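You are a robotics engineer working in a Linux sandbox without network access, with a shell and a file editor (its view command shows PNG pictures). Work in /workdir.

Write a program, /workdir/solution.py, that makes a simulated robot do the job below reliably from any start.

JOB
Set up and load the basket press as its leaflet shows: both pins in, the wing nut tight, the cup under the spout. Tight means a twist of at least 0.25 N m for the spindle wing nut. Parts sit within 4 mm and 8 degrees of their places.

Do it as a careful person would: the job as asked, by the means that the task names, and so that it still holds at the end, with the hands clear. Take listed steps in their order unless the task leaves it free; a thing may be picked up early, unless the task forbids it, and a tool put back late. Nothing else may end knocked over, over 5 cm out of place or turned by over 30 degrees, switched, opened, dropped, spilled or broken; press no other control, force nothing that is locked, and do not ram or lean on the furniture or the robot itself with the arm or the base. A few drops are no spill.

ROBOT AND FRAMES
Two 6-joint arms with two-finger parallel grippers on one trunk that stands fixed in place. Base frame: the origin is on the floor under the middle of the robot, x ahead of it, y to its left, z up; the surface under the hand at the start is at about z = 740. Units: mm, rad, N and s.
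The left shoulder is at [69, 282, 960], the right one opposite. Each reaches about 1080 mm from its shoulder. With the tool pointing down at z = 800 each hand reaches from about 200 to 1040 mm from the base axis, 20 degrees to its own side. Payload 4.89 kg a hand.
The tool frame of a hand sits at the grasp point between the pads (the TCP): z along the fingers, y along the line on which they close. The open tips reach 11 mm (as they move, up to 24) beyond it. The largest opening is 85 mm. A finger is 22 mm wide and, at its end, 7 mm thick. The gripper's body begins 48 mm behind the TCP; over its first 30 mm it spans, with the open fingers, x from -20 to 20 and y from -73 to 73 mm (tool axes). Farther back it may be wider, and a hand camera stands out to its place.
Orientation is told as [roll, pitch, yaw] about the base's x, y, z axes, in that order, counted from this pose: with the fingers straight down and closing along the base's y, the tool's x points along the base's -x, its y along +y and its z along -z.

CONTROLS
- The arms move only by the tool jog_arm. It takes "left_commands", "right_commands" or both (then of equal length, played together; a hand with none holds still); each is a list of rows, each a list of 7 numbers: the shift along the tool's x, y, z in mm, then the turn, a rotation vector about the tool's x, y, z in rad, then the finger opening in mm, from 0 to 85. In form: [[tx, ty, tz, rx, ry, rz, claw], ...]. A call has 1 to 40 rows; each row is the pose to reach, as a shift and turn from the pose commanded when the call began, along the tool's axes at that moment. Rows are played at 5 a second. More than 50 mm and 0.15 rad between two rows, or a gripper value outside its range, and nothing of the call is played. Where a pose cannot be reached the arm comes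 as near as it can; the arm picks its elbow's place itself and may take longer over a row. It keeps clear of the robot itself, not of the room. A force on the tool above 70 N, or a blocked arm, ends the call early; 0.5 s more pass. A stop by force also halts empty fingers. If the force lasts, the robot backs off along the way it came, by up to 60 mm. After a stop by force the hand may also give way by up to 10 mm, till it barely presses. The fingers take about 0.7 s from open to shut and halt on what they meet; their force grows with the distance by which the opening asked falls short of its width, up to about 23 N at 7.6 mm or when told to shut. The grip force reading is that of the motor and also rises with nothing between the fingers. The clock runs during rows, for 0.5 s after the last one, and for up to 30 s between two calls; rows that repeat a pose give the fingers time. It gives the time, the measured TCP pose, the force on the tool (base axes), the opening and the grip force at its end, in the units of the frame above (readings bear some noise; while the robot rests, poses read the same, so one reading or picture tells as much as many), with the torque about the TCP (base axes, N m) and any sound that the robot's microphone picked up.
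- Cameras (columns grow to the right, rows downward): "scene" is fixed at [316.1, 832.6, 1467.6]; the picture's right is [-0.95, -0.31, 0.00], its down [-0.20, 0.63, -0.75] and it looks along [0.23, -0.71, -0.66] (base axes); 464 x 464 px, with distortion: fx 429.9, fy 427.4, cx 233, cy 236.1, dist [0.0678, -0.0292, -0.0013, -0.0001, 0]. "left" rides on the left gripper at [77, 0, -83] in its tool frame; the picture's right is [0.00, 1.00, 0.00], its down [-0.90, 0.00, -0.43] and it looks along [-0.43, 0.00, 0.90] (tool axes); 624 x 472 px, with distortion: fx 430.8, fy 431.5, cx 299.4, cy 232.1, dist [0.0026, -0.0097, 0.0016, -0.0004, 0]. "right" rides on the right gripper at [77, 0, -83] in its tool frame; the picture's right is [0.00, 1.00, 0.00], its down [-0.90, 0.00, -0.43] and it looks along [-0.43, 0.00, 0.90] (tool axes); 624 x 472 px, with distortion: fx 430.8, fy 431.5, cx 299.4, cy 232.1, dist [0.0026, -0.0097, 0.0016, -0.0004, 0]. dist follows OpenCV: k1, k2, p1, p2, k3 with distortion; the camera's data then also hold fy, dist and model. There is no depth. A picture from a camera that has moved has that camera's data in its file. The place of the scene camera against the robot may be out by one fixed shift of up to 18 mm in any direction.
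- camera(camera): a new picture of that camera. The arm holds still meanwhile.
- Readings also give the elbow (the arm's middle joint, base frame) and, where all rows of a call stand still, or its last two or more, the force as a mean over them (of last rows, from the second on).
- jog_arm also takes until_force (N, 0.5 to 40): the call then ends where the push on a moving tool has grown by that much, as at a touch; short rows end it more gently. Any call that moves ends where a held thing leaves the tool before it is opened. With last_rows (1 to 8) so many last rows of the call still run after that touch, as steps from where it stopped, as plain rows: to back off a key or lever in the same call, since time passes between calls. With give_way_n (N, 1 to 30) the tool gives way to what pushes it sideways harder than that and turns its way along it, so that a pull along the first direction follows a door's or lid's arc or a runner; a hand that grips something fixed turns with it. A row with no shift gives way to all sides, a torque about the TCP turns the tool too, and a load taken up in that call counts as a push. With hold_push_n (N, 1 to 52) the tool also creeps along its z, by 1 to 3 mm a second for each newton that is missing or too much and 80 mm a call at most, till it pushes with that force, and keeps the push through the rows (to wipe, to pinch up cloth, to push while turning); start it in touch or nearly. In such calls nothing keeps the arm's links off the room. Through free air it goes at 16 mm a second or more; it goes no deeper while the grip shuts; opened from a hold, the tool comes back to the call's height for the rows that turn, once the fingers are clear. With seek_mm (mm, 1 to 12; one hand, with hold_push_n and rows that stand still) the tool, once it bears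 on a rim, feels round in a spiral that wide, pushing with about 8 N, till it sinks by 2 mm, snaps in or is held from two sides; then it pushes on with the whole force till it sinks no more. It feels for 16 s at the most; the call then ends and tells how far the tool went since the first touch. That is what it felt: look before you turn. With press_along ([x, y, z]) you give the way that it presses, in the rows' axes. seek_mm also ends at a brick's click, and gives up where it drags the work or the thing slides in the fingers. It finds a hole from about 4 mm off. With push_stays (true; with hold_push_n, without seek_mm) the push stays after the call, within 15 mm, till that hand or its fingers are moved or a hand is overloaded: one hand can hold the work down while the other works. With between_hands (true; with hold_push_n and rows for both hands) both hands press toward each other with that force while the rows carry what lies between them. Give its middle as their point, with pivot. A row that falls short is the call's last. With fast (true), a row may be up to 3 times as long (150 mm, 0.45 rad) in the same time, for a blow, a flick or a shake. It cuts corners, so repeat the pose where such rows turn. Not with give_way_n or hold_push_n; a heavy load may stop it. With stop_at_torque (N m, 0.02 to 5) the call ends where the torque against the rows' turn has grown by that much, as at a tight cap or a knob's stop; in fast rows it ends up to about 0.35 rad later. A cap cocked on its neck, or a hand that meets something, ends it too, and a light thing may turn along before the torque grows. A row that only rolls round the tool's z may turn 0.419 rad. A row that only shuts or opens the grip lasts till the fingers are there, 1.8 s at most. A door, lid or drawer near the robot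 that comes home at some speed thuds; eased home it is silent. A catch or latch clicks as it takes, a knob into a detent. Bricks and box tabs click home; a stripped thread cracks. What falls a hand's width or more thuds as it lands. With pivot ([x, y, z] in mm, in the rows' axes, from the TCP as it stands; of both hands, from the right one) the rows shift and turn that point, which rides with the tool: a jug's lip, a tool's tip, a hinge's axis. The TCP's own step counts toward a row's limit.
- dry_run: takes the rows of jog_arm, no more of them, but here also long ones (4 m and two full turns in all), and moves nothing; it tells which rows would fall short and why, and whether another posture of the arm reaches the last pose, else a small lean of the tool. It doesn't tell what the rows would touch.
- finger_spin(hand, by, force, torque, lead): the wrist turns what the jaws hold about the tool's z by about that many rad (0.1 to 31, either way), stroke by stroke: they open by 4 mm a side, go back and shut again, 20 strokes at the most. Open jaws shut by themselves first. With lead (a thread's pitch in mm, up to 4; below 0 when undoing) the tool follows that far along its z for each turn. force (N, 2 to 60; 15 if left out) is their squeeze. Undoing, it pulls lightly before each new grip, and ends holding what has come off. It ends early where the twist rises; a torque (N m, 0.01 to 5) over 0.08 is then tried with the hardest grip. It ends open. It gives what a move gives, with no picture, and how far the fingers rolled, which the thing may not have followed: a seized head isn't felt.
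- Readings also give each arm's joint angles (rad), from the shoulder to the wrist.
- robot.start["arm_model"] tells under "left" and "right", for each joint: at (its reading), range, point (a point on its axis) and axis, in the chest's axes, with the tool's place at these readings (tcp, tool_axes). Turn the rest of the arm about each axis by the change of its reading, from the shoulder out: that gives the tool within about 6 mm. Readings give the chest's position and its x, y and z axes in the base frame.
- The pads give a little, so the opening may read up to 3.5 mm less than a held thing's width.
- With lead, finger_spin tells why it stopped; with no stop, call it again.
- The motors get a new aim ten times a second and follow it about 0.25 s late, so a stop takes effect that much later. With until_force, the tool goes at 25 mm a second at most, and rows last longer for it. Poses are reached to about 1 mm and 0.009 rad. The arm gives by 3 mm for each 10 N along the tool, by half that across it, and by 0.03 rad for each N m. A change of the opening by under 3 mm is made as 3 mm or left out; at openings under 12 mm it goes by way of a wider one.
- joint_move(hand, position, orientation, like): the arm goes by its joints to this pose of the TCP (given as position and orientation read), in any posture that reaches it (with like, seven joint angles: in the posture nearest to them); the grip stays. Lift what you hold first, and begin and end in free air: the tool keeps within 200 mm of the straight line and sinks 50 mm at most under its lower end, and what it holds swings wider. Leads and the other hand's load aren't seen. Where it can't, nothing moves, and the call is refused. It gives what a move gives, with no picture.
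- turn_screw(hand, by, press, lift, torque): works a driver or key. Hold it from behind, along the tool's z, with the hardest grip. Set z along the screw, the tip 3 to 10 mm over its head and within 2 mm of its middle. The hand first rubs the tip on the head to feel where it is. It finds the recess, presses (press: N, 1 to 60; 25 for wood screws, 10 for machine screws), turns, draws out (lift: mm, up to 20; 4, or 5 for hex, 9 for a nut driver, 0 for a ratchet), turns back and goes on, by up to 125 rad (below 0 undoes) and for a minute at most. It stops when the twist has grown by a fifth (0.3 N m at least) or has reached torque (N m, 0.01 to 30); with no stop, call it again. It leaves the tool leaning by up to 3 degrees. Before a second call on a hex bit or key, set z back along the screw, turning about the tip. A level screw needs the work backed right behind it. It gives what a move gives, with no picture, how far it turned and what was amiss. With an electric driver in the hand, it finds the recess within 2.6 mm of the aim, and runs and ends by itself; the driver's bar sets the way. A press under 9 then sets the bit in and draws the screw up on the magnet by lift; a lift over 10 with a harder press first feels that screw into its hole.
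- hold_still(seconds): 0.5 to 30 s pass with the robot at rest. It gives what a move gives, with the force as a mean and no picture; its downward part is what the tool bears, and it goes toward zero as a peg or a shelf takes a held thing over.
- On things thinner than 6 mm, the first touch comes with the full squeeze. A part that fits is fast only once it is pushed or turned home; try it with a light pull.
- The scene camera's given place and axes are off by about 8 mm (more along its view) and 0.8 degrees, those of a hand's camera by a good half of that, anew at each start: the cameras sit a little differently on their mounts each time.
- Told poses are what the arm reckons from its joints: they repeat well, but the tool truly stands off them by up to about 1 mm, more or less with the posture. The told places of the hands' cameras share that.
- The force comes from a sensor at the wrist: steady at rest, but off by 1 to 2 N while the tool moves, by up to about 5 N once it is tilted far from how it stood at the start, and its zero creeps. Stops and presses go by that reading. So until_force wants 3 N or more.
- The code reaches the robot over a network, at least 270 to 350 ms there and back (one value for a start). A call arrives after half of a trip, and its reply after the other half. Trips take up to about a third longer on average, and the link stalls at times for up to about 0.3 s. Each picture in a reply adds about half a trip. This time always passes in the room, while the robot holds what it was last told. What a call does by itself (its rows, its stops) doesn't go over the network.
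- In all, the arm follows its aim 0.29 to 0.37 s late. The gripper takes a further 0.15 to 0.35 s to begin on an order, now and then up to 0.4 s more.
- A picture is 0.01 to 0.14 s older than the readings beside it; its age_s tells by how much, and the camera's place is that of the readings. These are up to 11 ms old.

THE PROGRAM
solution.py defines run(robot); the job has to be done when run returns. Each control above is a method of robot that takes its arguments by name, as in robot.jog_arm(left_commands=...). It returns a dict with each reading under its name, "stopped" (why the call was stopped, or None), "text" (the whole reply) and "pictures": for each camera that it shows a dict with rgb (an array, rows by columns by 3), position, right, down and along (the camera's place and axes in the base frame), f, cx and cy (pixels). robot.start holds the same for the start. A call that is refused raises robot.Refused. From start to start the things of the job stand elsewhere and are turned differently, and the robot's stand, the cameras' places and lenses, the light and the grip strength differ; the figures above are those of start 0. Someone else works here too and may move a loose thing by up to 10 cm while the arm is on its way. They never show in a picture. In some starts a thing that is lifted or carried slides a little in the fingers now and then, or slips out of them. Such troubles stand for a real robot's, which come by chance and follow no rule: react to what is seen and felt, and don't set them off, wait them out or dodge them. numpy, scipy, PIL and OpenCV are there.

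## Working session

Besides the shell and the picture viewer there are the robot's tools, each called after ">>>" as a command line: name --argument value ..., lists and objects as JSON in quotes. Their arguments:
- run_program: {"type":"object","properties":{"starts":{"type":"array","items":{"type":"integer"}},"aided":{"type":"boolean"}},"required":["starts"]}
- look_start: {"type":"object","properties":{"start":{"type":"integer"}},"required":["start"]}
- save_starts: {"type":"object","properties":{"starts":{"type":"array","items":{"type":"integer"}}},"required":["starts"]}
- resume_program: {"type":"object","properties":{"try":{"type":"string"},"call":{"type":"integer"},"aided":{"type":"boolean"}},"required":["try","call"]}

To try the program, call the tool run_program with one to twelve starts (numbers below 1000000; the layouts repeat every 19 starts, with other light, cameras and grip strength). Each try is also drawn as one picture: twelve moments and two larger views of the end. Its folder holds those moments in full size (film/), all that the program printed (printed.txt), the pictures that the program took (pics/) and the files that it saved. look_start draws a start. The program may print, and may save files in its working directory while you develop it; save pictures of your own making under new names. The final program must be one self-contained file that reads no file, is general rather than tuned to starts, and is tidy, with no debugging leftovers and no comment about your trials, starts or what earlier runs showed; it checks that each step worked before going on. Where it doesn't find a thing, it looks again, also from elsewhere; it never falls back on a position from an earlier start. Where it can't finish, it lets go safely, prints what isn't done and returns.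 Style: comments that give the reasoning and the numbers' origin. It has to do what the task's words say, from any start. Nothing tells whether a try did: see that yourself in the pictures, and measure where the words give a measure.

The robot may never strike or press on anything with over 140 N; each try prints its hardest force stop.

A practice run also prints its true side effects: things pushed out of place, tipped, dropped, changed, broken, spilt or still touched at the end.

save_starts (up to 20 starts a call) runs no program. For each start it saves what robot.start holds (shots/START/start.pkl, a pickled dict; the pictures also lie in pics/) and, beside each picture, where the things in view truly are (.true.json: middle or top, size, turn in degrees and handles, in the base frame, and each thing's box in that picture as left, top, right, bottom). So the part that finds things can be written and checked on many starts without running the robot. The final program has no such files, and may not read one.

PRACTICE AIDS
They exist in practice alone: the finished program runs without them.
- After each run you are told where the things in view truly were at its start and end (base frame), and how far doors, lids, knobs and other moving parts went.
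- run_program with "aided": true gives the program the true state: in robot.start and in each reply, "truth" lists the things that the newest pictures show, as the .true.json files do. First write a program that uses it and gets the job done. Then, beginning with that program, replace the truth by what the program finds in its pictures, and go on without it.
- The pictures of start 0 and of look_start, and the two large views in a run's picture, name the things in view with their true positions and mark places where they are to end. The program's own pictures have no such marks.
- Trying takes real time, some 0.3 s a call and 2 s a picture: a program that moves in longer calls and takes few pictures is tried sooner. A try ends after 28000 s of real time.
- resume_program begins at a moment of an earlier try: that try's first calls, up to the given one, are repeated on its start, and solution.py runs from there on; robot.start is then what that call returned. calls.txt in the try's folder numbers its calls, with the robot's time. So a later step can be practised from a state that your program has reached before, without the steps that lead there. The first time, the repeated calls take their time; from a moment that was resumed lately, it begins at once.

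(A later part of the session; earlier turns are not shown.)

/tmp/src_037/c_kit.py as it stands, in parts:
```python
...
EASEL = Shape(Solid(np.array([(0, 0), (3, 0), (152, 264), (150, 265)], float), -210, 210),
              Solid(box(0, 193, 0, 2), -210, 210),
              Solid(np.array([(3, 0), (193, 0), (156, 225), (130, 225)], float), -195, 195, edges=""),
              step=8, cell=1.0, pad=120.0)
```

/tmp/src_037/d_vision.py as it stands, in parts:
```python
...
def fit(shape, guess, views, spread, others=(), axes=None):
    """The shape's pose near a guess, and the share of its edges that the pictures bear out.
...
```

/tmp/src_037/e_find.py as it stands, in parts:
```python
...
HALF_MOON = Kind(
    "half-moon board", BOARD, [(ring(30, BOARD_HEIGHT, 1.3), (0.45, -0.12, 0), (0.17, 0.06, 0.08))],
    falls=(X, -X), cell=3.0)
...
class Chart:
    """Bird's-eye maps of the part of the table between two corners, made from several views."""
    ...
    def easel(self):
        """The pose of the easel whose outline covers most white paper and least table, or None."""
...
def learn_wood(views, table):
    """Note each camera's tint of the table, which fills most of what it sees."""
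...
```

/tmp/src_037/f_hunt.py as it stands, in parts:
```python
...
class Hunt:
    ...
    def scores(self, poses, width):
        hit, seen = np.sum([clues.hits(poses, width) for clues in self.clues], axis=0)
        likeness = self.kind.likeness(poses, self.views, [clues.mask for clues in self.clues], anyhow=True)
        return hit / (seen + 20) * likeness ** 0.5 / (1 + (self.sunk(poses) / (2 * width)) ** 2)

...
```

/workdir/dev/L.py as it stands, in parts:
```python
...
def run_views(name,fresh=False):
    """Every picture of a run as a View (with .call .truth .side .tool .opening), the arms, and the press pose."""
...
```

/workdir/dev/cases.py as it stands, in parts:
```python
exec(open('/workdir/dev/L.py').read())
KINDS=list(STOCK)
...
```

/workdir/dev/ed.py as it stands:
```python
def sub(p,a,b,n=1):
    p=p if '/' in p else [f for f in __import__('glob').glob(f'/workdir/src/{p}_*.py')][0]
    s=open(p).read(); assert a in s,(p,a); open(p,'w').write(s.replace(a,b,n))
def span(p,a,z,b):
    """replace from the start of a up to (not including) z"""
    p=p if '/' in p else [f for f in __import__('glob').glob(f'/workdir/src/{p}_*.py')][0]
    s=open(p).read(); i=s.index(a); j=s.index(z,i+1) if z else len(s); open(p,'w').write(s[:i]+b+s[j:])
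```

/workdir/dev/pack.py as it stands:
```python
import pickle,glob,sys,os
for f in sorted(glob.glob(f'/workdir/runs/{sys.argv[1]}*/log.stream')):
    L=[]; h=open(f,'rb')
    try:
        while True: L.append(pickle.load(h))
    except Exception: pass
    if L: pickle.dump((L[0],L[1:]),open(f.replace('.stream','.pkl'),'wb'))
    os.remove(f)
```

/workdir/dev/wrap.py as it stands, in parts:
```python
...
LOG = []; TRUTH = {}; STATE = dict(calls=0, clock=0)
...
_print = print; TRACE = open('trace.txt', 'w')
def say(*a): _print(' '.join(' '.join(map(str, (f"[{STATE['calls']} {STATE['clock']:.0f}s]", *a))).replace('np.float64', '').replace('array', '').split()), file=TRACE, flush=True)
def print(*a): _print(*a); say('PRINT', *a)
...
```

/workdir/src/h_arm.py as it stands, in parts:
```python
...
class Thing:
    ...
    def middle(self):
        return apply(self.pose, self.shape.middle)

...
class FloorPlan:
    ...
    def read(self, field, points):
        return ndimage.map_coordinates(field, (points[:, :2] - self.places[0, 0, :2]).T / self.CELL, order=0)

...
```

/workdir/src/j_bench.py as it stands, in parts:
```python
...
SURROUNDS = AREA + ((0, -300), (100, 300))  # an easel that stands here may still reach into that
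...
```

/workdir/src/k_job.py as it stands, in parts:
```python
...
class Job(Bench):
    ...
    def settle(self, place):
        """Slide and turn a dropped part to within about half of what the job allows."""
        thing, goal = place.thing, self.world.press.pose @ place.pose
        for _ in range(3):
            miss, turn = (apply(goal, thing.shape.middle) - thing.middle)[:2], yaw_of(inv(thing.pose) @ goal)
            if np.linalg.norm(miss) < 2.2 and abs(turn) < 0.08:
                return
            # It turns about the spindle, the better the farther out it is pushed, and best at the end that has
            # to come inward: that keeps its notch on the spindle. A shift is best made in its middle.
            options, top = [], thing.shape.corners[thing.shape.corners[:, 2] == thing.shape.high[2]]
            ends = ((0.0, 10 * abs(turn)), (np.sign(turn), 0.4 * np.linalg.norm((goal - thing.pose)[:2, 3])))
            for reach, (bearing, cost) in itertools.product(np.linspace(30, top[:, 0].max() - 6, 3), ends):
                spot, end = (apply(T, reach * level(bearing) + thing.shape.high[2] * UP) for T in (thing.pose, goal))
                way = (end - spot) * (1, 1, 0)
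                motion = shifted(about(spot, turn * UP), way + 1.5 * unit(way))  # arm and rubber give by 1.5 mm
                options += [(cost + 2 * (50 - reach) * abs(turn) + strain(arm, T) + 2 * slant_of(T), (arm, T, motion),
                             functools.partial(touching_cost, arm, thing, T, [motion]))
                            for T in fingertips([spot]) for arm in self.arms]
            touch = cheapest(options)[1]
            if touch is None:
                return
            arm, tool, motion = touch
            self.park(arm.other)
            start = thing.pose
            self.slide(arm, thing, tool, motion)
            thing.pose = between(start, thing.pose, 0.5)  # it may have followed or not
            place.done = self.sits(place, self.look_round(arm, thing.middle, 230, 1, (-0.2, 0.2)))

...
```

```bash
cd /workdir; python dev/pack.py 038 >/dev/null 2>&1; F='\] fit\|\] find\|\] climb\|see_again\|see_hold'; echo == 230; grep -v "$F" runs/038_start230/trace.txt | cut -c1-200 | head -75; echo == 228; awk '/===== 4/,/===== 6/' runs/038_start228/trace.txt | grep -v "$F" | cut -c1-190
```

```text
== 230
[26 56s] calibrate 12 sup 0.79 [766.21 -59.94 740. ] [ 0. 0. 179.99] [(([ 1.92, 0.82, -0.42]), ([-0.33, -0.69, 0.17, -0.53, -0.35, 0.11])), (([-0.28, 4.27, 3.46]), ([-1.03, 0.66, 0.45, -0.08, 0.44, 0.
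[36 92s] calibrate 17 sup 0.76 [765.64 -59.84 739.93] [ -0. 0. 179.93] [(([ 2.27, 0.7 , -0.82]), ([ 0.03, -0.43, 0.49, -0.79, -0.12, 0.1 ])), (([0.04, 2.84, 2.81]), ([-0.89, 0.41, 0.28, -0.7 , -0.04, 
[36 92s] survey [(([830., 560., 873.]), 0), (([541., -57., 873.]), 179), (([ 527., -849., 873.]), 0), (([ 33., 53., 873.]), 180)] (76.6s)
[37 124s] ===== 0 black-hooped half real 458s
[37 124s] choose black-hooped half: bring at [ 710. -286. 776.] right w7.5 cost 1.09 lean 36 G [56.3 7.9 83.47] [ 106.65 -106.65 34.65] (3.6s)
[44 147s] take opening 8.5 squeeze 44.2 force [-2.1 0.4 0. ] (0.7s)
[51 165s] jog_arm right 7 {'until_force': 4} [708.8 -67.2 896.2] F [-2.1 0.9 1.9] T [-0.23 -0.17 -0.2 ] op 6.5 43.2 stopped in row 4 (right hand): the force on the tool changed by as muc
[51 165s] touch_down 7.01 force [-2.1 0.9 1.9] (0.0s)
[51 165s] seat black-hooped half False (0.0s)
[59 182s] jog_arm right 7 {'until_force': 4} [709.1 -67.7 896.1] F [-2.8 -0.5 1.6] T [-0.03 -0.26 -0.26] op 6.5 43.0 stopped in row 4 (right hand): the force on the tool changed by as muc
[59 182s] touch_down 7.06 force [-2.8 -0.5 1.6] (0.0s)
[59 182s] seat black-hooped half False (0.0s)
[67 199s] jog_arm right 7 {'until_force': 4} [709.2 -68.2 896.3] F [-1.4 -0.4 1.9] T [-0.06 -0.1 -0.13] op 6.5 42.9 stopped in row 4 (right hand): the force on the tool changed by as muc
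[67 199s] touch_down 7.25 force [-1.4 -0.4 1.9] (0.0s)
[67 199s] seat black-hooped half False (0.0s)
[69 203s] PRINT black-hooped half: the black-hooped half does not go into its place
[73 215s] jog_arm right 9 {'until_force': 4} [ 543.1 -385. 830.7] F [-1.5 0.3 1.4] T [-0.08 -0.03 -0.1 ] op 6.5 42.7 stopped in row 5 (right hand): the force on the tool changed by as muc
[73 215s] touch_down 7.55 force [-1.5 0.3 1.4] (0.0s)
[75 219s] put_aside (0.6s)
[82 241s] review [792.69 -59.88 838.08] (2.2s)
[82 241s] choose black-hooped half: bring at [ 570. -400. 776.] right w7.5 cost 1.09 lean 36 G [56.3 -7.9 83.47] [-106.65 -106.65 -34.65] (2.6s)
[89 262s] take opening 8.5 squeeze 44.0 force [ 1.5 0.8 -1.4] (0.6s)
[96 281s] jog_arm right 7 {'until_force': 4} [710.8 -51. 891.9] F [2.8 0.5 0.1] T [ 0.06 0.25 -0.2 ] op 7.9 43.6 stopped in row 6 (right hand): the force on the tool changed by as muc
[96 281s] touch_down 2.48 force [2.8 0.5 0.1] (0.0s)
[96 281s] seat black-hooped half True (0.0s)
[100 288s] measure black-hooped half [-0.47 0.44 0.17] [-0.07 0.04 0.4 ] err 0.8mm 0.4deg (0.4s)
[100 288s] sits black-hooped half True (0.4s)
[101 290s] ===== 1 silver-hooped half real 715s
[101 290s] choose silver-hooped half: bring at [ 809. -275. 776.] right w7.5 cost 1.15 lean 36 G [55.99 9.88 83.47] [ -87.21 -120.03 -28.33] (2.5s)
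[108 310s] take opening 7.2 squeeze 43.7 force [-2.3 0.8 -0.5] (0.4s)
[117 330s] jog_arm right 4 {'until_force': 4} [821. -50. 889.9] F [-2.1 -0.2 2. ] T [-0.05 -0.24 -0.19] op 7.2 43.5 stopped in row 4 (right hand): the force on the tool changed by as muc
[117 330s] touch_down 0.25 force [-2.1 -0.2 2. ] (0.0s)
[117 330s] seat silver-hooped half True (0.0s)
[121 337s] measure silver-hooped half [ 0.02 -0.33 0.12] [-0.05 -0. 0.15] err 0.3mm 0.2deg (0.4s)
[121 337s] sits silver-hooped half True (0.4s)
[122 339s] ===== 2 first pin real 774s
[122 339s] PRINT first pin: no grasp was found for the pin
[127 361s] review [798.15 294.69 746.83] (1.0s)
[127 361s] PRINT first pin: no grasp was found for the pin
[131 375s] review [798.22 294.87 747.24] (0.9s)
[131 375s] PRINT first pin: no grasp was found for the pin
[135 390s] review [798.07 294.76 747.49] (0.9s)
[135 390s] PRINT first pin: no grasp was found for the pin
[139 406s] review [798.05 295.01 747.53] (1.0s)
[139 406s] PRINT first pin: no grasp was found for the pin
[143 422s] review [797.92 295.19 747.64] (1.0s)
[143 422s] PRINT first pin: no grasp was found for the pin
[147 438s] review [798.16 294.83 747.71] (0.9s)
[147 438s] PRINT first pin: no grasp was found for the pin
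[151 452s] review [798.09 295.3 747.73] (0.9s)
[151 452s] PRINT first pin: no grasp was found for the pin
[155 468s] review [798.16 295.01 747.68] (1.0s)
[155 468s] PRINT first pin: no grasp was found for the pin
[159 483s] review [798.07 295.17 747.62] (0.9s)
[159 483s] PRINT first pin: no grasp was found for the pin
[163 499s] review [799.28 295.61 747.79] (0.8s)
[163 499s] PRINT first pin: no grasp was found for the pin
[167 513s] review [799.03 295.63 747.71] (0.9s)
[167 513s] PRINT first pin: no grasp was found for the pin
[171 529s] review [799.09 295.45 747.58] (0.8s)
[171 529s] PRINT first pin: no grasp was found for the pin
[175 543s] review [799.2 295.53 747.9 ] (0.9s)
[175 543s] PRINT first pin: no grasp was found for the pin
[179 558s] review [799.12 295.59 747.96] (0.8s)
[179 558s] PRINT first pin: no grasp was found for the pin
[183 572s] review [798.92 295.63 747.79] (0.7s)
[183 572s] PRINT first pin: no grasp was found for the pin
[187 587s] review [798.87 295.55 747.92] (0.8s)
[187 587s] PRINT first pin: no grasp was found for the pin
[191 601s] review [798.88 295.59 748.02] (0.7s)
[191 601s] PRINT first pin: no grasp was found for the pin
[195 615s] review [798.94 295.74 748. ] (0.7s)
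[195 615s] PRINT first pin: no grasp was found for the pin
[199 629s] review [798.95 295.85 747.99] (0.8s)
[199 629s] PRINT first pin: no grasp was found for the pin
== 228
[150 446s] ===== 4 back mash bag real 928s
[150 446s] TURNED on purpose 0.19
[150 446s] choose back mash bag: bring at [494. 274. 766.] left w46 cost 0.47 lean 12 G [ 24.5 -27.09 54.72] [-120.95 -120.95 -12.71] (1.8s)
[157 466s] take opening 46.8 squeeze 26.7 force [ 1.1 0. -1.6] (0.3s)
[164 482s] seat back mash bag True (0.0s)
[168 488s] measure back mash bag [ 1.63 -2.65 0.06] [ 0. -0.01 11.41] err 2.6mm 11.4deg ERR [ 0.2 -0.4 -0.2] TRUE [661.0, 63.0, 832.0] yaw -78.0 tilt 0 (0.8s)
[172 500s] measure back mash bag [ 1.65 -2.67 0.29] [ 0. -0.02 11.76] err 2.7mm 11.8deg ERR [ 0.2 -0.3 0. ] TRUE [661.0, 63.0, 832.0] yaw -78.0 tilt 0 (1.7s)
[172 500s] sits back mash bag False (3.0s)
[175 520s] jog_arm right 19 {'until_force': 4} [655.4 37.3 883. ] F [-0.9 0.1 1.2] T [-0.04 -0.12 0.01] op 0.0 20.3 stopped in row 19 (right hand): the force on the tool changed by as mu
[177 526s] slide right motion [-7.62 -1.29 0. ] -12 lean 7 (0.2s)
[179 529s] measure back mash bag [-0.49 -2.08 0.34] [-0. -0.03 9.5 ] err 2.3mm 9.5deg ERR [0.2 1.3 0.1] TRUE [659.0, 61.0, 832.0] yaw -82.0 tilt 0 (0.7s)
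[184 550s] measure back mash bag [-0.94 -1.94 0.65] [ 0.01 -0.02 8.44] err 2.3mm 8.4deg ERR [-0.2 1. 0.4] TRUE [659.0, 61.0, 832.0] yaw -82.0 tilt 0 (1.4s)
[184 550s] sits back mash bag False (2.6s)
[187 570s] jog_arm right 19 {'until_force': 4} [650.8 37.2 882.7] F [-1.5 0. 1.5] T [-0.05 -0.22 -0.03] op 0.0 22.1 stopped in row 19 (right hand): the force on the tool changed by as mu
[189 576s] slide right motion [-3.83 -1.01 0. ] -8 lean 7 (0.2s)
[191 578s] measure back mash bag [-0.59 -1.79 0.69] [ 0. -0.03 8.24] err 2.1mm 8.2deg ERR [0.2 1. 0.4] TRUE [659.0, 61.0, 832.0] yaw -82.0 tilt 0 (0.7s)
[196 599s] measure back mash bag [-1.08 -1.98 0.92] [ 0.01 -0.02 8. ] err 2.2mm 8.0deg ERR [-0.3 0.7 0.7] TRUE [659.0, 61.0, 832.0] yaw -82.0 tilt 0 (1.4s)
[196 599s] sits back mash bag False (2.6s)
[199 620s] jog_arm right 19 {'until_force': 4} [651.2 36.5 882.9] F [-1.1 0. 1.2] T [-0.01 -0.19 0.02] op 0.0 17.3 stopped in row 19 (right hand): the force on the tool changed by as mu
[201 625s] slide right motion [-3.53 -0.78 0. ] -8 lean 7 (0.2s)
[203 627s] measure back mash bag [-0.99 -2.23 0.99] [ 0.01 -0.02 8.09] err 2.1mm 8.1deg ERR [-0.2 0.5 0.7] TRUE [659.0, 61.0, 832.0] yaw -82.0 tilt 0 (0.5s)
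[208 648s] measure back mash bag [-1. -2.04 1.11] [ 0.03 -0.04 8.21] err 2.3mm 8.2deg ERR [-0.2 0.8 0.9] TRUE [659.0, 61.0, 832.0] yaw -82.0 tilt 0 (1.3s)
[208 648s] sits back mash bag False (2.3s)
[209 651s] ===== 5 front mash bag real 1139s
[209 651s] choose front mash bag: bring at [405. 446. 766.] left w46 cost 0.47 lean 12 G [24.5 27.09 54.72] [ 120.95 -120.95 12.71] (0.5s)
[216 667s] take opening 46.8 squeeze 26.7 force [-0.2 0.4 -1.7] (0.4s)
[223 684s] jog_arm left 12 {'until_force': 5} [610. 29.7 912.4] F [ 0.5 0.3 -1.4] T [-0.13 0.11 0.01] op 46.8 26.7 stopped in row 11 (left hand): the force on the tool changed by as muc
[223 684s] seat front mash bag False (0.0s)
[231 698s] jog_arm left 12 {'until_force': 5} [609.7 31.2 912.7] F [ 0.3 0.3 -1. ] T [-0.13 0.08 0.01] op 46.8 26.2 stopped in row 11 (left hand): the force on the tool changed by as muc
[231 698s] seat front mash bag False (0.0s)
[239 711s] jog_arm left 12 {'until_force': 5} [607.8 30.6 933.2] F [0.6 0.1 0.6] T [-0.09 0.1 0.02] op 46.8 26.7 stopped in row 4 (left hand): the force on the tool changed by as much
[239 711s] seat front mash bag False (0.0s)
[241 714s] PRINT front mash bag: the front mash bag does not go into its place
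[245 727s] jog_arm left 9 {'until_force': 4} [329.5 -52.4 795.8] F [-0.3 0.3 -0.9] T [ 0.02 -0.02 0.03] op 46.8 26.1 stopped in row 9 (left hand): the force on the tool changed by as much
[245 727s] touch_down 0.53 force [-0.3 0.3 -0.9] (0.0s)
[247 731s] put_aside (0.3s)
[256 760s] review [607.65 60.25 838.38] (1.2s)
[261 780s] measure back mash bag [-1.06 -1.8 1.04] [ 0.02 -0.04 7.99] err 2.4mm 8.0deg ERR [-0.3 0.9 0.8] TRUE [659.0, 61.0, 832.0] yaw -82.0 tilt 0 (0.8s)
[264 800s] jog_arm right 19 {'until_force': 4} [651.1 36.7 883.1] F [-1.3 -0.1 1.6] T [ 0.01 -0.16 0.02] op 0.0 17.1 stopped in row 19 (right hand): the force on the tool changed by as mu
[266 806s] slide right motion [-3.5 -1.02 0. ] -8 lean 7 (0.2s)
[268 808s] measure back mash bag [-0.72 -2.03 1.13] [ 0.02 -0.05 7.83] err 2.1mm 7.8deg ERR [0.1 0.6 0.9] TRUE [659.0, 61.0, 832.0] yaw -82.0 tilt 0 (0.5s)
[273 828s] measure back mash bag [-0.95 -1.97 1.14] [ 0.03 -0.06 7.97] err 2.3mm 8.0deg ERR [-0.2 0.7 0.9] TRUE [659.0, 61.0, 832.0] yaw -82.0 tilt 0 (1.1s)
[273 828s] sits back mash bag False (2.1s)
[276 848s] jog_arm right 20 {'until_force': 4} [651.5 36.6 882.8] F [-1.4 0. 0.9] T [-0.01 -0.22 0. ] op 0.0 17.1 stopped in row 20 (right hand): the force on the tool changed by as mu
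[278 854s] slide right motion [-3.62 -0.75 0. ] -8 lean 7 (0.2s)
[280 856s] measure back mash bag [-1.02 -2.12 1.21] [ 0.02 -0.06 7.94] err 2.3mm 7.9deg ERR [-0.2 0.6 1. ] TRUE [659.0, 61.0, 832.0] yaw -82.0 tilt 0 (0.5s)
[285 876s] measure back mash bag [-1.07 -2.09 1.31] [ 0.02 -0.06 7.99] err 2.4mm 8.0deg ERR [-0.3 0.6 1.1] TRUE [659.0, 61.0, 832.0] yaw -82.0 tilt 0 (1.3s)
[285 876s] sits back mash bag False (2.3s)
[288 897s] jog_arm right 19 {'until_force': 4} [651.9 36.4 882.8] F [-1.4 -0.2 1.3] T [ 0.01 -0.21 -0.01] op 0.0 20.8 stopped in row 19 (right hand): the force on the tool changed by as mu
[290 902s] slide right motion [-3.51 -0.6 0. ] -8 lean 7 (0.2s)
[292 905s] measure back mash bag [-0.96 -2.24 1.38] [ 0.02 -0.06 7.88] err 2.2mm 7.9deg ERR [-0.2 0.4 1.1] TRUE [659.0, 61.0, 832.0] yaw -82.0 tilt 0 (0.6s)
[297 925s] measure back mash bag [-1.02 -2.14 1.4 ] [ 0.02 -0.06 7.84] err 2.3mm 7.8deg ERR [-0.2 0.5 1.2] TRUE [659.0, 61.0, 832.0] yaw -82.0 tilt 0 (1.3s)
[297 925s] sits back mash bag False (2.3s)
[297 925s] choose front mash bag: bring at [330. -80. 766.] left w46 cost 0.47 lean 12 G [ 24.5 -27.09 54.72] [-120.95 -120.95 -12.71] (1.4s)
[304 946s] take opening 47.3 squeeze 26.9 force [ 0.1 0.1 -1.8] (0.2s)
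[311 964s] jog_arm left 12 {'until_force': 5} [607.7 85.6 913.3] F [-0.5 0.8 -1.4] T [-0.03 -0.04 0.05] op 46.8 26.8 stopped in row 11 (left hand): the force on the tool changed by as muc
[311 964s] seat front mash bag False (0.0s)
[319 976s] jog_arm left 12 {'until_force': 5} [605.6 85.9 932.8] F [-0.6 0.9 -0.8] T [-0.05 0.02 0.04] op 46.8 26.8 stopped in row 4 (left hand): the force on the tool changed by as much
[319 976s] seat front mash bag False (0.0s)
[327 990s] jog_arm left 12 {'until_force': 5} [607.3 85.7 913.4] F [-0.4 0.9 -1.4] T [-0.05 -0.01 0.03] op 46.8 26.0 stopped in row 11 (left hand): the force on the tool changed by as muc
[327 990s] seat front mash bag False (0.0s)
[329 994s] PRINT front mash bag: the front mash bag does not go into its place
[333 1007s] jog_arm left 9 {'until_force': 4} [ 329.3 -108.3 795.1] F [ 0.5 -0.2 -1.2] T [-0.06 0.12 0.04] op 46.8 26.1 stopped in row 9 (left hand): the force on the tool changed by as much
[333 1007s] touch_down 0.15 force [ 0.5 -0.2 -1.2] (0.0s)
[335 1011s] put_aside (0.2s)
[344 1041s] review [607.65 60.25 838.38] (1.2s)
[349 1062s] measure back mash bag [-1.2 -1.77 1.32] [ 0.02 -0.07 8.26] err 2.7mm 8.3deg ERR [-0.4 1.1 1.1] TRUE [659.0, 61.0, 832.0] yaw -82.0 tilt 0 (0.9s)
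[352 1082s] jog_arm right 19 {'until_force': 4} [651.3 37.4 882.9] F [-1.4 -0.1 1.8] T [ 0. -0.22 0.01] op 0.0 16.8 stopped in row 19 (right hand): the force on the tool changed by as mu
[354 1087s] slide right motion [-3.4 -1.21 0. ] -8 lean 7 (0.2s)
[356 1089s] measure back mash bag [-0.97 -2.06 1.34] [ 0.01 -0.07 7.9 ] err 2.3mm 7.9deg ERR [-0.2 0.6 1.1] TRUE [659.0, 61.0, 832.0] yaw -82.0 tilt 0 (0.5s)
[361 1110s] measure back mash bag [-1.02 -1.98 1.25] [ 0.02 -0.08 7.92] err 2.4mm 7.9deg ERR [-0.2 0.7 1. ] TRUE [659.0, 61.0, 832.0] yaw -82.0 tilt 0 (1.1s)
[361 1110s] sits back mash bag False (2.1s)
[364 1131s] jog_arm right 20 {'until_force': 4} [650.7 36.7 882.9] F [-1.6 0. 1.4] T [-0.02 -0.21 0. ] op 0.0 19.7 stopped in row 20 (right hand): the force on the tool changed by as mu
[366 1136s] slide right motion [-3.52 -0.72 0. ] -8 lean 7 (0.2s)
[368 1138s] measure back mash bag [-0.98 -1.99 1.29] [ 0.02 -0.08 7.76] err 2.3mm 7.8deg ERR [-0.2 0.6 1.1] TRUE [659.0, 61.0, 832.0] yaw -82.0 tilt 0 (0.5s)
[373 1159s] measure back mash bag [-1.2 -1.95 1.26] [ 0.01 -0.07 7.9 ] err 2.5mm 7.9deg ERR [-0.4 0.7 1. ] TRUE [659.0, 61.0, 832.0] yaw -82.0 tilt 0 (1.2s)
[373 1159s] sits back mash bag False (2.2s)
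[376 1179s] jog_arm right 19 {'until_force': 4} [651.7 36.5 882.9] F [-1.2 0.1 1.3] T [ 0. -0.18 0.03] op 0.0 21.2 stopped in row 19 (right hand): the force on the tool changed by as mu
[378 1184s] slide right motion [-3.32 -0.81 0. ] -8 lean 7 (0.2s)
[380 1187s] measure back mash bag [-0.79 -2.04 1.29] [ 0.01 -0.07 7.72] err 2.2mm 7.7deg ERR [-0. 0.6 1. ] TRUE [659.0, 61.0, 832.0] yaw -82.0 tilt 0 (0.6s)
[385 1207s] measure back mash bag [-1.01 -2.17 1.4 ] [ 0. -0.08 7.63] err 2.3mm 7.6deg ERR [-0.2 0.4 1.2] TRUE [659.0, 61.0, 832.0] yaw -82.0 tilt 0 (1.2s)
[385 1207s] sits back mash bag False (2.2s)
[385 1207s] choose front mash bag: bring at [330. -80. 766.] left w46 cost 0.66 lean 24 G [ 24.5 -28.62 55.49] [-114.04 -114.04 -24.24] (1.4s)
[392 1228s] take opening 47.3 squeeze 26.5 force [ 1.1 0.2 -2.4] (0.2s)
[399 1246s] jog_arm left 13 {'until_force': 5} [606.9 87.1 914.2] F [-0.9 1.3 -0.8] T [-0.02 -0.09 0.09] op 47.3 26.9 stopped in row 11 (left hand): the force on the tool changed by as muc
[399 1246s] seat front mash bag False (0.0s)
[407 1260s] jog_arm left 13 {'until_force': 5} [606.1 87. 914.1] F [-0.7 1.6 -1. ] T [-0.09 -0.08 0.07] op 47.3 25.9 stopped in row 11 (left hand): the force on the tool changed by as muc
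[407 1260s] seat front mash bag False (0.0s)
[415 1273s] jog_arm left 13 {'until_force': 5} [604.7 87. 933.3] F [-0.5 1.8 -0.5] T [-0.11 0.02 0.04] op 47.3 27.5 stopped in row 5 (left hand): the force on the tool changed by as much
[415 1273s] seat front mash bag False (0.0s)
[417 1276s] PRINT front mash bag: the front mash bag does not go into its place
[421 1290s] jog_arm left 9 {'until_force': 4} [ 329.3 -109.3 796.5] F [ 0.8 0.2 -1.5] T [-0.11 0.16 0.06] op 47.3 26.7 stopped in row 9 (left hand): the force on the tool changed by as much
[421 1290s] touch_down 1.09 force [ 0.8 0.2 -1.5] (0.0s)
[423 1294s] put_aside (0.3s)
[432 1324s] review [607.65 60.25 838.38] (1.5s)
[437 1344s] measure back mash bag [-1.59 -1.63 1.33] [-0. -0.06 7.09] err 2.7mm 7.1deg ERR [-0.8 0.7 1.1] TRUE [659.0, 61.0, 832.0] yaw -82.0 tilt 0 (1.0s)
[440 1365s] jog_arm right 19 {'until_force': 4} [652.1 37.6 883. ] F [-1.5 0.1 1.9] T [-0.04 -0.15 0.03] op 0.0 14.7 stopped in row 19 (right hand): the force on the tool changed by as mu
[442 1370s] slide right motion [-2.42 -1.25 0. ] -7 lean 7 (0.2s)
[444 1372s] measure back mash bag [-1.08 -2.04 1.38] [-0.01 -0.06 7.55] err 2.3mm 7.5deg ERR [-0.3 0.5 1.1] TRUE [659.0, 61.0, 832.0] yaw -83.0 tilt 0 (0.6s)
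[449 1393s] measure back mash bag [-1.14 -1.92 1.35] [-0.01 -0.05 7.28] err 2.3mm 7.3deg ERR [-0.3 0.5 1.1] TRUE [659.0, 61.0, 832.0] yaw -83.0 tilt 0 (1.3s)
[449 1393s] sits back mash bag False (2.3s)
[452 1413s] jog_arm right 19 {'until_force': 4} [652.2 38. 882.9] F [-1.2 0.2 2. ] T [-0.06 -0.16 0.04] op 0.0 21.7 stopped in row 19 (right hand): the force on the tool changed by as mu
[454 1418s] slide right motion [-3.04 -0.8 0. ] -7 lean 7 (0.2s)
[456 1421s] measure back mash bag [-0.83 -1.97 1.42] [-0.01 -0.06 7.3 ] err 2.2mm 7.3deg ERR [-0. 0.5 1.2] TRUE [659.0, 61.0, 832.0] yaw -83.0 tilt 0 (0.6s)
[461 1441s] measure back mash bag [-1.15 -1.86 1.36] [-0. -0.07 7.24] err 2.4mm 7.2deg ERR [-0.3 0.5 1.1] TRUE [659.0, 61.0, 832.0] yaw -83.0 tilt 0 (1.2s)
[461 1441s] sits back mash bag False (2.2s)
[464 1462s] jog_arm right 20 {'until_force': 4} [652.4 37.2 882.8] F [-1.7 -0.3 1.5] T [ 0.04 -0.2 0.03] op 0.0 17.1 stopped in row 20 (right hand): the force on the tool changed by as mu
[466 1467s] slide right motion [-3. -0.87 0. ] -7 lean 7 (0.2s)
[468 1469s] measure back mash bag [-0.85 -1.92 1.41] [-0.01 -0.08 7.22] err 2.2mm 7.2deg ERR [-0. 0.5 1.2] TRUE [659.0, 61.0, 832.0] yaw -83.0 tilt 0 (0.6s)
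[473 1490s] measure back mash bag [-1.24 -1.98 1.37] [-0.02 -0.06 7.54] err 2.4mm 7.5deg ERR [-0.4 0.5 1.1] TRUE [659.0, 61.0, 832.0] yaw -83.0 tilt 0 (1.2s)
[473 1490s] sits back mash bag False (2.3s)
[473 1490s] choose front mash bag: bring at [330. -80. 766.] left w46 cost 0.40 lean 0 G [ 24.5 -26. 52.91] [127.28 127.28 0. ] (1.5s)
[480 1510s] take opening 46.3 squeeze 26.4 force [-0.3 0.6 -2.1] (0.2s)
[487 1528s] jog_arm left 12 {'until_force': 5} [607.4 85.9 911.2] F [-0.1 0.8 -1.6] T [-0.04 0.04 0.01] op 46.3 26.1 stopped in row 11 (left hand): the force on the tool changed by as muc
[487 1528s] seat front mash bag False (0.0s)
[495 1542s] seat front mash bag True (0.0s)
[499 1548s] measure front mash bag [1.86 0.29 0.11] [-0.01 -0.01 4.96] err 3.1mm 5.0deg ERR [-0.4 0.8 -0.2] TRUE [608.0, 57.0, 832.0] yaw 94.0 tilt 0 (0.6s)
[499 1548s] sits front mash bag True (0.6s)
[502 1568s] jog_arm right 19 {'until_force': 4} [613.7 81.8 883.1] F [-0.1 -0.8 2. ] T [0.14 0. 0.06] op 0.0 16.8 stopped in row 19 (right hand): the force on the tool changed by as mu
[504 1574s] slide right motion [5.17 2.42 0. ] -5 lean 7 (0.3s)
[506 1577s] measure front mash bag [-0.49 -1.32 0.12] [-0.01 -0.01 4.99] err 1.1mm 5.0deg ERR [-1.1 -0.6 -0.1] TRUE [611.0, 60.0, 832.0] yaw 92.0 tilt 0 (0.6s)
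[506 1577s] sits front mash bag True (0.6s)
[508 1586s] jog_arm right 19 {'until_force': 4} [616.4 83.8 882.7] F [-0.5 -0.7 1.8] T [ 0.12 -0.01 0.08] op 0.0 21.7 stopped in row 19 (right hand): the force on the tool changed by as mu
[510 1591s] slide right motion [2.92 0.52 0. ] -5 lean 7 (0.1s)
[512 1594s] measure front mash bag [-1.11 -1.63 0.2 ] [-0.01 -0. 3.39] err 1.2mm 3.4deg ERR [-0.5 -0.6 -0.1] TRUE [611.0, 61.0, 832.0] yaw 91.0 tilt 0 (0.5s)
[512 1594s] sits front mash bag True (0.5s)
[513 1596s] ===== 6 back board real 2060s
```

```bash
cd /workdir; sed -n 95,238p src/e_find.py
```

```text
    repeats=2, falls=(UP, Y, (0.33, 1, 0), (-0.33, 1, 0)))  # on its side it rocks from wing to wing
MUST_CUP = Kind(
    "cup", CUP, [(ring(12, 32), (0.2, *GREY), (0.3, *GREY_SCATTER))], repeats=0, falls=(UP, (1, 0, -0.068)))
BASKET_PIN = Kind(
    "pin", PIN,
    [(np.linspace((-2, -4, 9), (-2, 4, 9), 7), (0.2, 0, -0.45), (0.3, 0.1, 0.17)),
     (np.linspace((0, 0, -24), (0, 0, -6), 7), (0.45, *GREY), (0.3, *GREY_SCATTER))],
    down=X, falls=(UP,))
PIN_HOLDER = Kind("pin block", PIN_BLOCK, [(ring(12, 22), (0.42, -0.1, -0.03), (0.17, 0.06, 0.08))], repeats=2)
THE_PRESS = Kind("press", PRESS, [(ring(40, FLOOR), (0.1, 0.4, 0.11), (0.4, 0.3, 0.08))], cell=5.0)
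EASEL_REST = pose((-96.5, 0, 0), (np.pi / 2, 0, 0))


def shows_brass(T, views):
    """Whether a pin's head at T is yellow: its blueness is -0.6 or less. Bare lugs and bolts are grey."""
    return any(np.percentile(view.tints(apply(T, ring(5, 4)[None]))[..., 2], 25) < -0.4 for view in views)


def right_way_up(kind, T, views):
    """The pose T, or for a half the one turned over: but for its lugs it looks the same both ways."""
    if kind not in HALVES:
        return T
    over = T @ about(kind.shape.middle, np.pi * X)
    as_is, turned_over = (fit(LUGS[kind], U, views, (1, 1, 1, 0.01, 0.01, 0.01), [(kind.shape, U)])[1] for U in (T, over))
    return over if turned_over > as_is + 0.2 else T


def best_turns(maps, points, values, cell, period):
    """Slide and turn points over the maps of their heights; per cell, the best sum and its yaw.

    values(yaw) gives the vector that each point is multiplied with.
    """
    radius = np.linalg.norm(points[:, :2], axis=1).max()
    half, turns = int(radius / cell) + 2, int(period * radius / (2 * cell)) + 1
    maps = {z: cv2.copyMakeBorder(field, *[half] * 4, cv2.BORDER_CONSTANT) for z, field in maps.items()}
    best, best_yaw = -np.inf, 0.0
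    for yaw in np.arange(turns) * period / turns:
        cells, weights, score = np.rint(turned(points[:, :2], yaw) / cell).astype(int) + half, values(yaw), 0
        for z, field in maps.items():
            pattern, here = np.zeros((2 * half + 1, 2 * half + 1, *field.shape[2:]), np.float32), points[:, 2] == z
            np.add.at(pattern, tuple(cells[here].T), weights[here])
            score = score + cv2.matchTemplate(field, pattern, cv2.TM_CCORR) / len(points)
        best, best_yaw = np.maximum(best, score), np.where(score > best, yaw, best_yaw)
    return best, best_yaw


class Chart:
    """Bird's-eye maps of the part of the table between two corners, made from several views."""

    def __init__(self, views, low, high, table, others=()):
        self.views, self.low, self.high, self.table, self.others = views, low, high, table, others
        self.masks = [view.open_pixels(others) for view in views]
        self.layers = {}

    def grid(self, cell, height=0.0):
        x, y = np.meshgrid(*(np.arange(self.low[k], self.high[k], cell) for k in (0, 1)), indexing="ij")
        return np.dstack([x, y, np.full(x.shape, self.table + height)])

    def laid_out(self, cell, height):
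        """Each view's image on the plane at that height, and where on it the view has sight."""
        points = self.grid(cell, height)
        for view, mask in zip(self.views, self.masks):
            pixels = view.project(points).astype(np.float32)
            blur = 0.35 * cell * view.focal[0] / max(view.eye[2] - points[0, 0, 2], 100)
            yield (cv2.remap(cv2.GaussianBlur(view.image, (0, 0), blur), pixels, None, cv2.INTER_LINEAR),
                   cv2.erode(cv2.remap(mask, pixels, None, cv2.INTER_NEAREST), None))

    def edges(self, cell, height):
        """Per cell the edge there, as a vector at twice its angle and at most 1 long."""
        if (cell, height) not in self.layers:
            total, count = 0, 0
            for colour, seen in self.laid_out(cell, height):
                x, y = (cv2.Sobel(colour, -1, *order, scale=1 / 8) for order in ((0, 1), (1, 0)))
                edge = np.dstack([(y * y - x * x).sum(2), -2 * (x * y).sum(2)])
                edge /= np.linalg.norm(edge, axis=2, keepdims=True) + (2.5 * EDGE_FLOOR) ** 2
                total, count = total + edge * seen[..., None], count + seen[..., None]
            self.layers[cell, height] = np.float16(total / np.maximum(count, 1))
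        return np.float32(self.layers[cell, height])

    def matches(self, kind, rest):
        """Poses of a kind on the table that suit the edges and the colours, the likeliest first."""
        def doubled(yaw):
            return np.c_[np.cos(2 * (rest.headings + yaw)), np.sin(2 * (rest.headings + yaw))]

        maps = {z: self.edges(kind.cell, z) for z in set(rest.points[:, 2])}
        best, yaws = best_turns(maps, rest.points, doubled, kind.cell, rest.period)
        peaks = np.nonzero((best == ndimage.maximum_filter(best, 3)) & (best > 0.08))
        poses = [flat(*place, yaw) @ rest.pose for place, yaw in zip(self.grid(kind.cell)[peaks], yaws[peaks])]
        if not poses:
            return []
        scores = best[peaks] * np.hstack([kind.likeness(some, self.views, self.masks) for some in batches(poses, 2000)])
        return [poses[k] for k in np.argsort(-scores)[:300] if scores[k] > 0.15 * scores.max()]

    def find(self, kind, others, rests, tries=10):
        """(quality, pose) of what looks like a kind and overlaps none of the others, the best first."""
        found, spread = [], (1.5 * kind.cell, 1.5 * kind.cell, 0.01, 1e-5, 1e-5, 0.12)
        for rest in rests:
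            tried = []
            for guess in self.matches(kind, rest):
                repeated = any(d < 10 and a < 0.3 for d, a in (gap(guess, T) for T in tried))
                if len(tried) < tries and not repeated and not overlaps(kind.shape, guess, others):
                    tried.append(guess)
                    T, support = fit(kind.shape, guess, self.views, spread, others)
                    found.append((support * kind.likeness([T], self.views, self.masks)[0] ** 0.5, T))
        kept = []
        for quality, T in sorted(found, key=lambda pair: -pair[0]):
            if not overlaps(kind.shape, T, others + [(kind.shape, U) for _, U in kept]):
                kept.append((quality, T))
        return kept

    def easel(self):
        """The pose of the easel whose outline covers most white paper and least table, or None."""
        views, votes = [view.coarser(4) for view in self.views], []
        for view, mask in zip(views, self.masks):
            bright, red, blue = np.moveaxis(tint(view.image) - view.lens.wood, -1, 0)
            # Paper is 0.22 to 0.38 bluer than the wood, worn wood up to 0.15. Dark print says
            # nothing, nor does the olive shade behind the panel.
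            paper, wood = np.abs(blue - red - 0.31) < 0.13, (blue - red < 0.15) & (red > -0.08)
            votes.append((paper - 2.0 * wood) * (bright > -0.4) * cv2.resize(mask, view.size, interpolation=cv2.INTER_NEAREST))
        corners = apply(EASEL_REST, [(x, z, y) for x, z in ((0, 0), (193, 0), (151, 265)) for y in (-210, 210)])

        def covered(poses, penalty=2.0):
            points, total = np.array([apply(T, corners) for T in poses]), 0
            for view, vote in zip(views, votes):
                weights = np.maximum(vote, -penalty).ravel()
                total += np.array([cv2.fillConvexPoly(np.zeros_like(vote), cv2.convexHull(pixels), 1).ravel() @ weights
                                   for pixels in np.clip(view.project(points), -2e4, 2e4).astype(np.int32)])
            return total

        rng = np.random.default_rng(0)
        tries = rng.uniform((*self.low, self.table, 0), (*self.high, self.table, 2 * np.pi), (2000, 4))
        for scatter in (90, 70, 50, 35, 20, 12, 6):  # mm; while it is wide, a near miss costs little
            kept = tries[np.argsort(-covered([flat(*row) for row in tries], 35 / scatter))[:30]]
            tries = kept[rng.integers(30, size=600)] + rng.normal(size=(600, 4)) * scatter * (1, 1, 0, 1 / 200)
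            tries[:200, 3] += rng.integers(4, size=200) * np.pi / 2
            tries[-30:] = kept
        scores = covered([flat(*row) for row in tries])
        if scores.max() < 700:  # pixels; the end of an easel at the border of one view has more
            return None
        # The outline hardly tells front from back; the edges do.
        return max((fit(EASEL, flat(*tries[scores.argmax()]) @ flat(yaw=turn) @ EASEL_REST, self.views,
                        (10, 10, 0.01, 1e-5, 1e-5, 0.05), self.others) for turn in (0, np.pi)),
                   key=lambda pair: pair[1] * covered([pair[0] @ inv(EASEL_REST)])[0])[0]
```

```bash
cd /workdir; grep -h "\] survey" runs/0[23]*/trace.txt | python -c "
import sys,re,collections
c=collections.Counter()
for l in sys.stdin:
    for m in re.findall(r'\(\(\[ *(-?\d+)\., *(-?\d+)\., *(-?\d+)\.\]\), (-?\d+)\)',l): c[(round(int(m[0]),-1),round(int(m[1]),-1),round(int(m[3]),-1))]+=1
for k,v in sorted(c.items()): print(k,v,end='; ')
"; echo; F='\] fit\|\] find\|\] climb\|see_again\|see_hold'; grep -B6 -A3 "An easel" runs/038_start233/trace.txt | grep -v "$F" | cut -c1-200; grep "\] survey" runs/038_start233/trace.txt runs/037_start214/trace.txt | cut -c1-250; grep "choose.*pin" runs/038_start233/trace.txt runs/037_start214/trace.txt | cut -c1-200
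```

```text
(30, 50, 180) 1; (520, -850, 0) 1; (530, -850, 0) 4; (540, -60, 180) 5; (570, -660, -180) 10; (570, -610, -180) 12; (570, -610, 180) 1; (570, -560, -180) 4; (570, -560, 180) 8; (570, -510, 180) 14; (590, 910, 0) 1; (600, -520, -170) 5; (600, 910, 0) 1; (600, 910, 180) 1; (620, -610, -180) 4; (620, -560, -180) 2; (620, -560, 180) 2; (620, -510, -180) 2; (620, -510, 180) 3; (670, -560, -180) 2; (670, -560, 180) 2; (670, -510, -180) 1; (670, -510, 180) 4; (770, -660, -180) 3; (770, -660, 180) 3; (830, 560, 0) 5; (860, 60, 0) 1; (860, 80, 0) 4; (860, 160, 0) 5; (870, 10, 0) 4; (870, 20, 0) 2; (870, 60, 0) 3; (870, 80, 0) 5; (870, 800, 0) 1; (870, 850, 180) 1; (870, 900, -180) 6; (870, 900, 180) 1; (880, -60, 0) 5; (880, -40, 0) 5; (880, 10, 0) 5; (880, 20, 0) 2; (880, 60, 0) 8; (880, 750, 0) 10; (880, 800, -180) 2; (880, 800, 0) 9; (880, 800, 180) 1; (880, 850, -180) 1; (880, 850, 0) 10; (880, 900, -180) 1; (880, 900, 180) 5; (910, 30, 0) 3; (910, 40, 0) 1; (920, 160, 0) 5; (920, 800, -180) 3; (920, 850, -180) 2; (920, 850, 180) 1; (920, 900, 180) 1; (930, 10, 0) 4; (930, 110, 0) 5; (930, 800, -180) 1; (930, 850, -180) 1; (930, 900, -180) 1; (930, 900, 0) 1; (930, 900, 180) 2; (950, 40, 0) 1; (960, 40, 0) 3; (960, 790, -90) 1; (970, 900, -180) 1; (980, 110, 0) 5; (980, 850, -180) 4; (980, 900, -180) 3; (990, 790, -90) 1; (1040, 790, -90) 4; (1060, -80, 0) 6; (1080, 750, 0) 4; (1090, 790, -90) 1; 
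[111 322s] measure first pin [ 0.33 -0.58 -0.12] [ 0.01 -0.01 104.99] err 0.7mm 0.0deg ERR [ 1.1 0.5 -0.9] TRUE [835.0, -118.0, 860.0] yaw -167.0 tilt 0 (0.2s)
[111 322s] sits first pin True (0.2s)
[112 324s] ===== 3 second pin real 789s
[112 324s] choose second pin: make_way at [ 926. -477. 747.] [ 803.54 -631.46 740. ] [ 17.95 -117.96 -117.96] (3.0s)
[112 324s] PRINT An easel keeps the arms from the pin; it is slid aside till the job is over.
[122 356s] slide_easel now [ 801.77 -630.14 740.06] goal [ 803.54 -631.46 740. ] ((2.208762681029896), (0.0004741132376694985)) (1.1s)
runs/038_start233/trace.txt:[48 140s] survey [(([1062., -82., 873.]), -2), (([ 771., -660., 873.]), -180), (([1077., 750., 872.]), 0)] (85.4s)
runs/037_start214/trace.txt:[48 140s] survey [(([1062., -82., 873.]), -2), (([ 771., -661., 872.]), 180)] (69.7s)
runs/038_start233/trace.txt:[90 264s] choose first pin: bring at [ 853. -190. 747.] right w14 cost 0.33 lean 27 G [-21.52 0. 16.07] [153.48 0. 94.05] (0.4s)
runs/038_start233/trace.txt:[112 324s] choose second pin: make_way at [ 926. -477. 747.] [ 803.54 -631.46 740. ] [ 17.95 -117.96 -117.96] (3.0s)
runs/038_start233/trace.txt:[122 356s] choose second pin: move_over at [ 926. -477. 747.] right w14 cost 0.00 lean 0 G [-19.22 0. 10. ] [ 0. 90. 0.] (3.5s)
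runs/038_start233/trace.txt:[138 402s] choose second pin: bring at [530. 0. 747.] left w14 cost 0.18 lean 20 G [-21.49 0. 14.33] [147.45 0. 103.24] (1.1s)
runs/038_start233/trace.txt:[159 467s] choose second pin: bring at [530. 0. 747.] left w14 cost 0.33 lean 27 G [-21.52 0. 16.07] [153.48 0. 94.05] (0.9s)
runs/037_start214/trace.txt:[90 267s] choose first pin: bring at [ 851. -192. 747.] right w14 cost 0.53 lean 34 G [-21.15 0. 17.79] [158.93 0. 84.5 ] (0.4s)
runs/037_start214/trace.txt:[112 328s] choose second pin: make_way at [ 923. -479. 747.] [ 802.76 -632.05 740. ] [ 17.78 -118.07 -118.07] (2.1s)
runs/037_start214/trace.txt:[122 358s] choose second pin: move_over at [ 923. -479. 747.] right w14 cost 0.00 lean 0 G [-19.22 0. 10. ] [ 0. 90. 0.] (2.8s)
runs/037_start214/trace.txt:[137 398s] choose second pin: bring at [530. 0. 747.] left w14 cost 0.18 lean 20 G [-21.49 0. 14.33] [147.45 0. 103.24] (1.0s)
runs/037_start214/trace.txt:[162 477s] choose second pin: bring at [484. -72. 747.] left w14 cost 0.53 lean 34 G [-21.15 0. 17.79] [158.93 0. 84.5 ] (0.7s)
```

```bash
cd /workdir; cat > /tmp/e4.py <<'E'
exec(open('/workdir/dev/ed.py').read())
sub('e','''            tries[-30:] = kept
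''','''            tries[-30:] = kept
            tries[:, 0] = np.maximum(tries[:, 0], 380)  # nearer than that is the robot's own pale base
''')
sub('e','''rng.uniform((*self.low, self.table, 0),''','''rng.uniform((380, self.low[1], self.table, 0),''')
span('k','''            # It turns about the spindle, the better''','''            for reach, (bearing, cost)''','''            # It turns about the spindle, the better the farther out it is pushed. Pushed inward at one end, a
            # board turns without jamming on the wall; a bag would tip. A shift is best made in the middle.
            options, top = [], thing.shape.corners[thing.shape.corners[:, 2] == thing.shape.high[2]]
            ends = [(0.0, 10 * abs(turn))]
            if thing.kind is HALF_MOON:
                ends.append((np.sign(turn), 0.4 * np.linalg.norm((goal - thing.pose)[:2, 3])))
''')
E
python /tmp/e4.py; cat > /tmp/n9.py <<'E'
exec(open('/workdir/dev/L.py').read())
import inspect
src=open('/workdir/src/e_find.py').read().replace("        if scores.max() < 700:","        LOG.append((int(scores.max()),tries[scores.argmax()][:2].round()))\n        if scores.max() < 700:")
exec(src); LOG=[]
for run in sys.argv[1:]:
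    views,arms,P,s=run_views(run); V=[v for v in views if v.call<=26][:12]; learn_wood(V,740); LOG.clear(); es=[]
    while len(es)<4:
        T=Chart(V,*SURROUNDS,740,[(EASEL,U) for U in es]).easel()
        if T is None: break
        es.append(T); LOG[-1]+=(round(fit(EASEL,T,V,(1,1,.01,1e-5,1e-5,.01))[1],2),)
    print(run,[(a[0],*map(int,a[1]),*a[2:]) for a in LOG],flush=True)
E
(python /tmp/n9.py 038_start230 038_start22{3,4,5,6,7,8,9} 037_start21{1,2,3,4} > /tmp/o1 2>&1 &) ; python /tmp/n9.py 038_start23{1,2,3,4} 037_start21{5,6,7,8,9} 037_start22{0,1,2} > /tmp/o2 2>&1; sleep 5; cat /tmp/o1 /tmp/o2 | sed 's/np.float64//g'
```

```text
Still running in the background as job /tmp/bash_jobs.1000/42e5bf6deaac (pid 21124).
```

```bash
cat /tmp/o1 /tmp/o2 | sed 's/np.float64//g'
```

```text
038_start230 [(9189, 833, 563, 0.78), (8863, 542, -57, 0.73), (1167, 523, -825, 0.21), (130, 530, -818)]
038_start223 [(10926, 936, 112, 0.76), (9530, 599, -524, 0.72), (1080, 934, 903, 0.77), (139, 876, -907)]
038_start224 [(10918, 882, 26, 0.79), (6173, 572, -610, 0.79), (2426, 875, 806, 0.71), (283, 482, 956)]
038_start225 [(11570, 912, 35, 0.78), (8040, 623, -562, 0.75), (1467, 926, 853, 0.83), (228, 590, 967)]
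038_start226 [(12571, 884, 61, 0.77), (7975, 572, -560, 0.78), (2042, 879, 857, 0.72), (290, 639, 975)]
038_start227 [(13647, 877, -62, 0.76), (4992, 569, -663, 0.81), (3261, 879, 763, 0.71), (148, 650, 970)]
038_start228 [(12914, 882, 64, 0.74), (7546, 570, -563, 0.68), (1893, 878, 855, 0.76), (212, 492, 981)]
038_start229 [(12228, 883, -38, 0.71), (5255, 571, -666, 0.74), (2906, 878, 757, 0.79), (318, 549, 868)]
037_start211 [(8569, 828, 564, 0.71), (7182, 540, -55, 0.69), (1335, 526, -855, 0.72), (18, 725, -929)]
037_start212 [(12323, 862, 163, 0.71), (6043, 571, -522, 0.75), (1284, 875, 908, 0.7), (119, 826, -905)]
037_start213 [(12061, 882, 10, 0.75), (6265, 571, -618, 0.79), (2537, 878, 807, 0.68), (302, 641, 982)]
037_start214 [(5326, 1067, -77, 0.8), (5048, 775, -662, 0.72), (-737, 912, 751)]
038_start231 [(11197, 863, 166, 0.7), (5217, 571, -513, 0.72), (1011, 878, 912, 0.71), (200, 674, -879)]
038_start232 [(13389, 880, 11, 0.74), (6764, 569, -613, 0.75), (2447, 877, 806, 0.75), (286, 641, 977)]
038_start233 [(4289, 1068, -74, 0.79), (4647, 776, -664, 0.68), (734, 1080, 768, 0.61), (510, 799, 931)]
038_start234 [(13110, 872, 15, 0.77), (6799, 571, -613, 0.76), (2245, 875, 803, 0.78), (499, 547, 920)]
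037_start215 [(12573, 873, 14, 0.75), (6641, 573, -613, 0.78), (2580, 878, 806, 0.76), (259, 630, 992)]
037_start216 [(13743, 870, 61, 0.73), (7434, 571, -559, 0.73), (1909, 991, 763, 0.61), (262, 649, 967)]
037_start217 [(13496, 874, 79, 0.77), (7965, 571, -517, 0.72), (1333, 865, 901, 0.72), (27, 658, 866)]
037_start218 [(12644, 870, 86, 0.77), (7400, 572, -516, 0.75), (849, 989, 800, 0.73), (268, 667, -885)]
037_start219 [(10948, 932, 10, 0.75), (6337, 622, -613, 0.82), (2175, 926, 804, 0.73), (528, 605, 923)]
037_start220 [(8220, 960, 47, 0.78), (7204, 676, -562, 0.74), (967, 976, 859, 0.84), (169, 788, 943)]
037_start221 [(7892, 674, -507, 0.75), (6915, 984, 113, 0.78), (795, 980, 907, 0.85), (82, 948, -934)]
037_start222 [(10462, 921, 166, 0.75), (7159, 624, -517, 0.7), (1070, 927, 907, 0.73), (262, 712, -893)]
```

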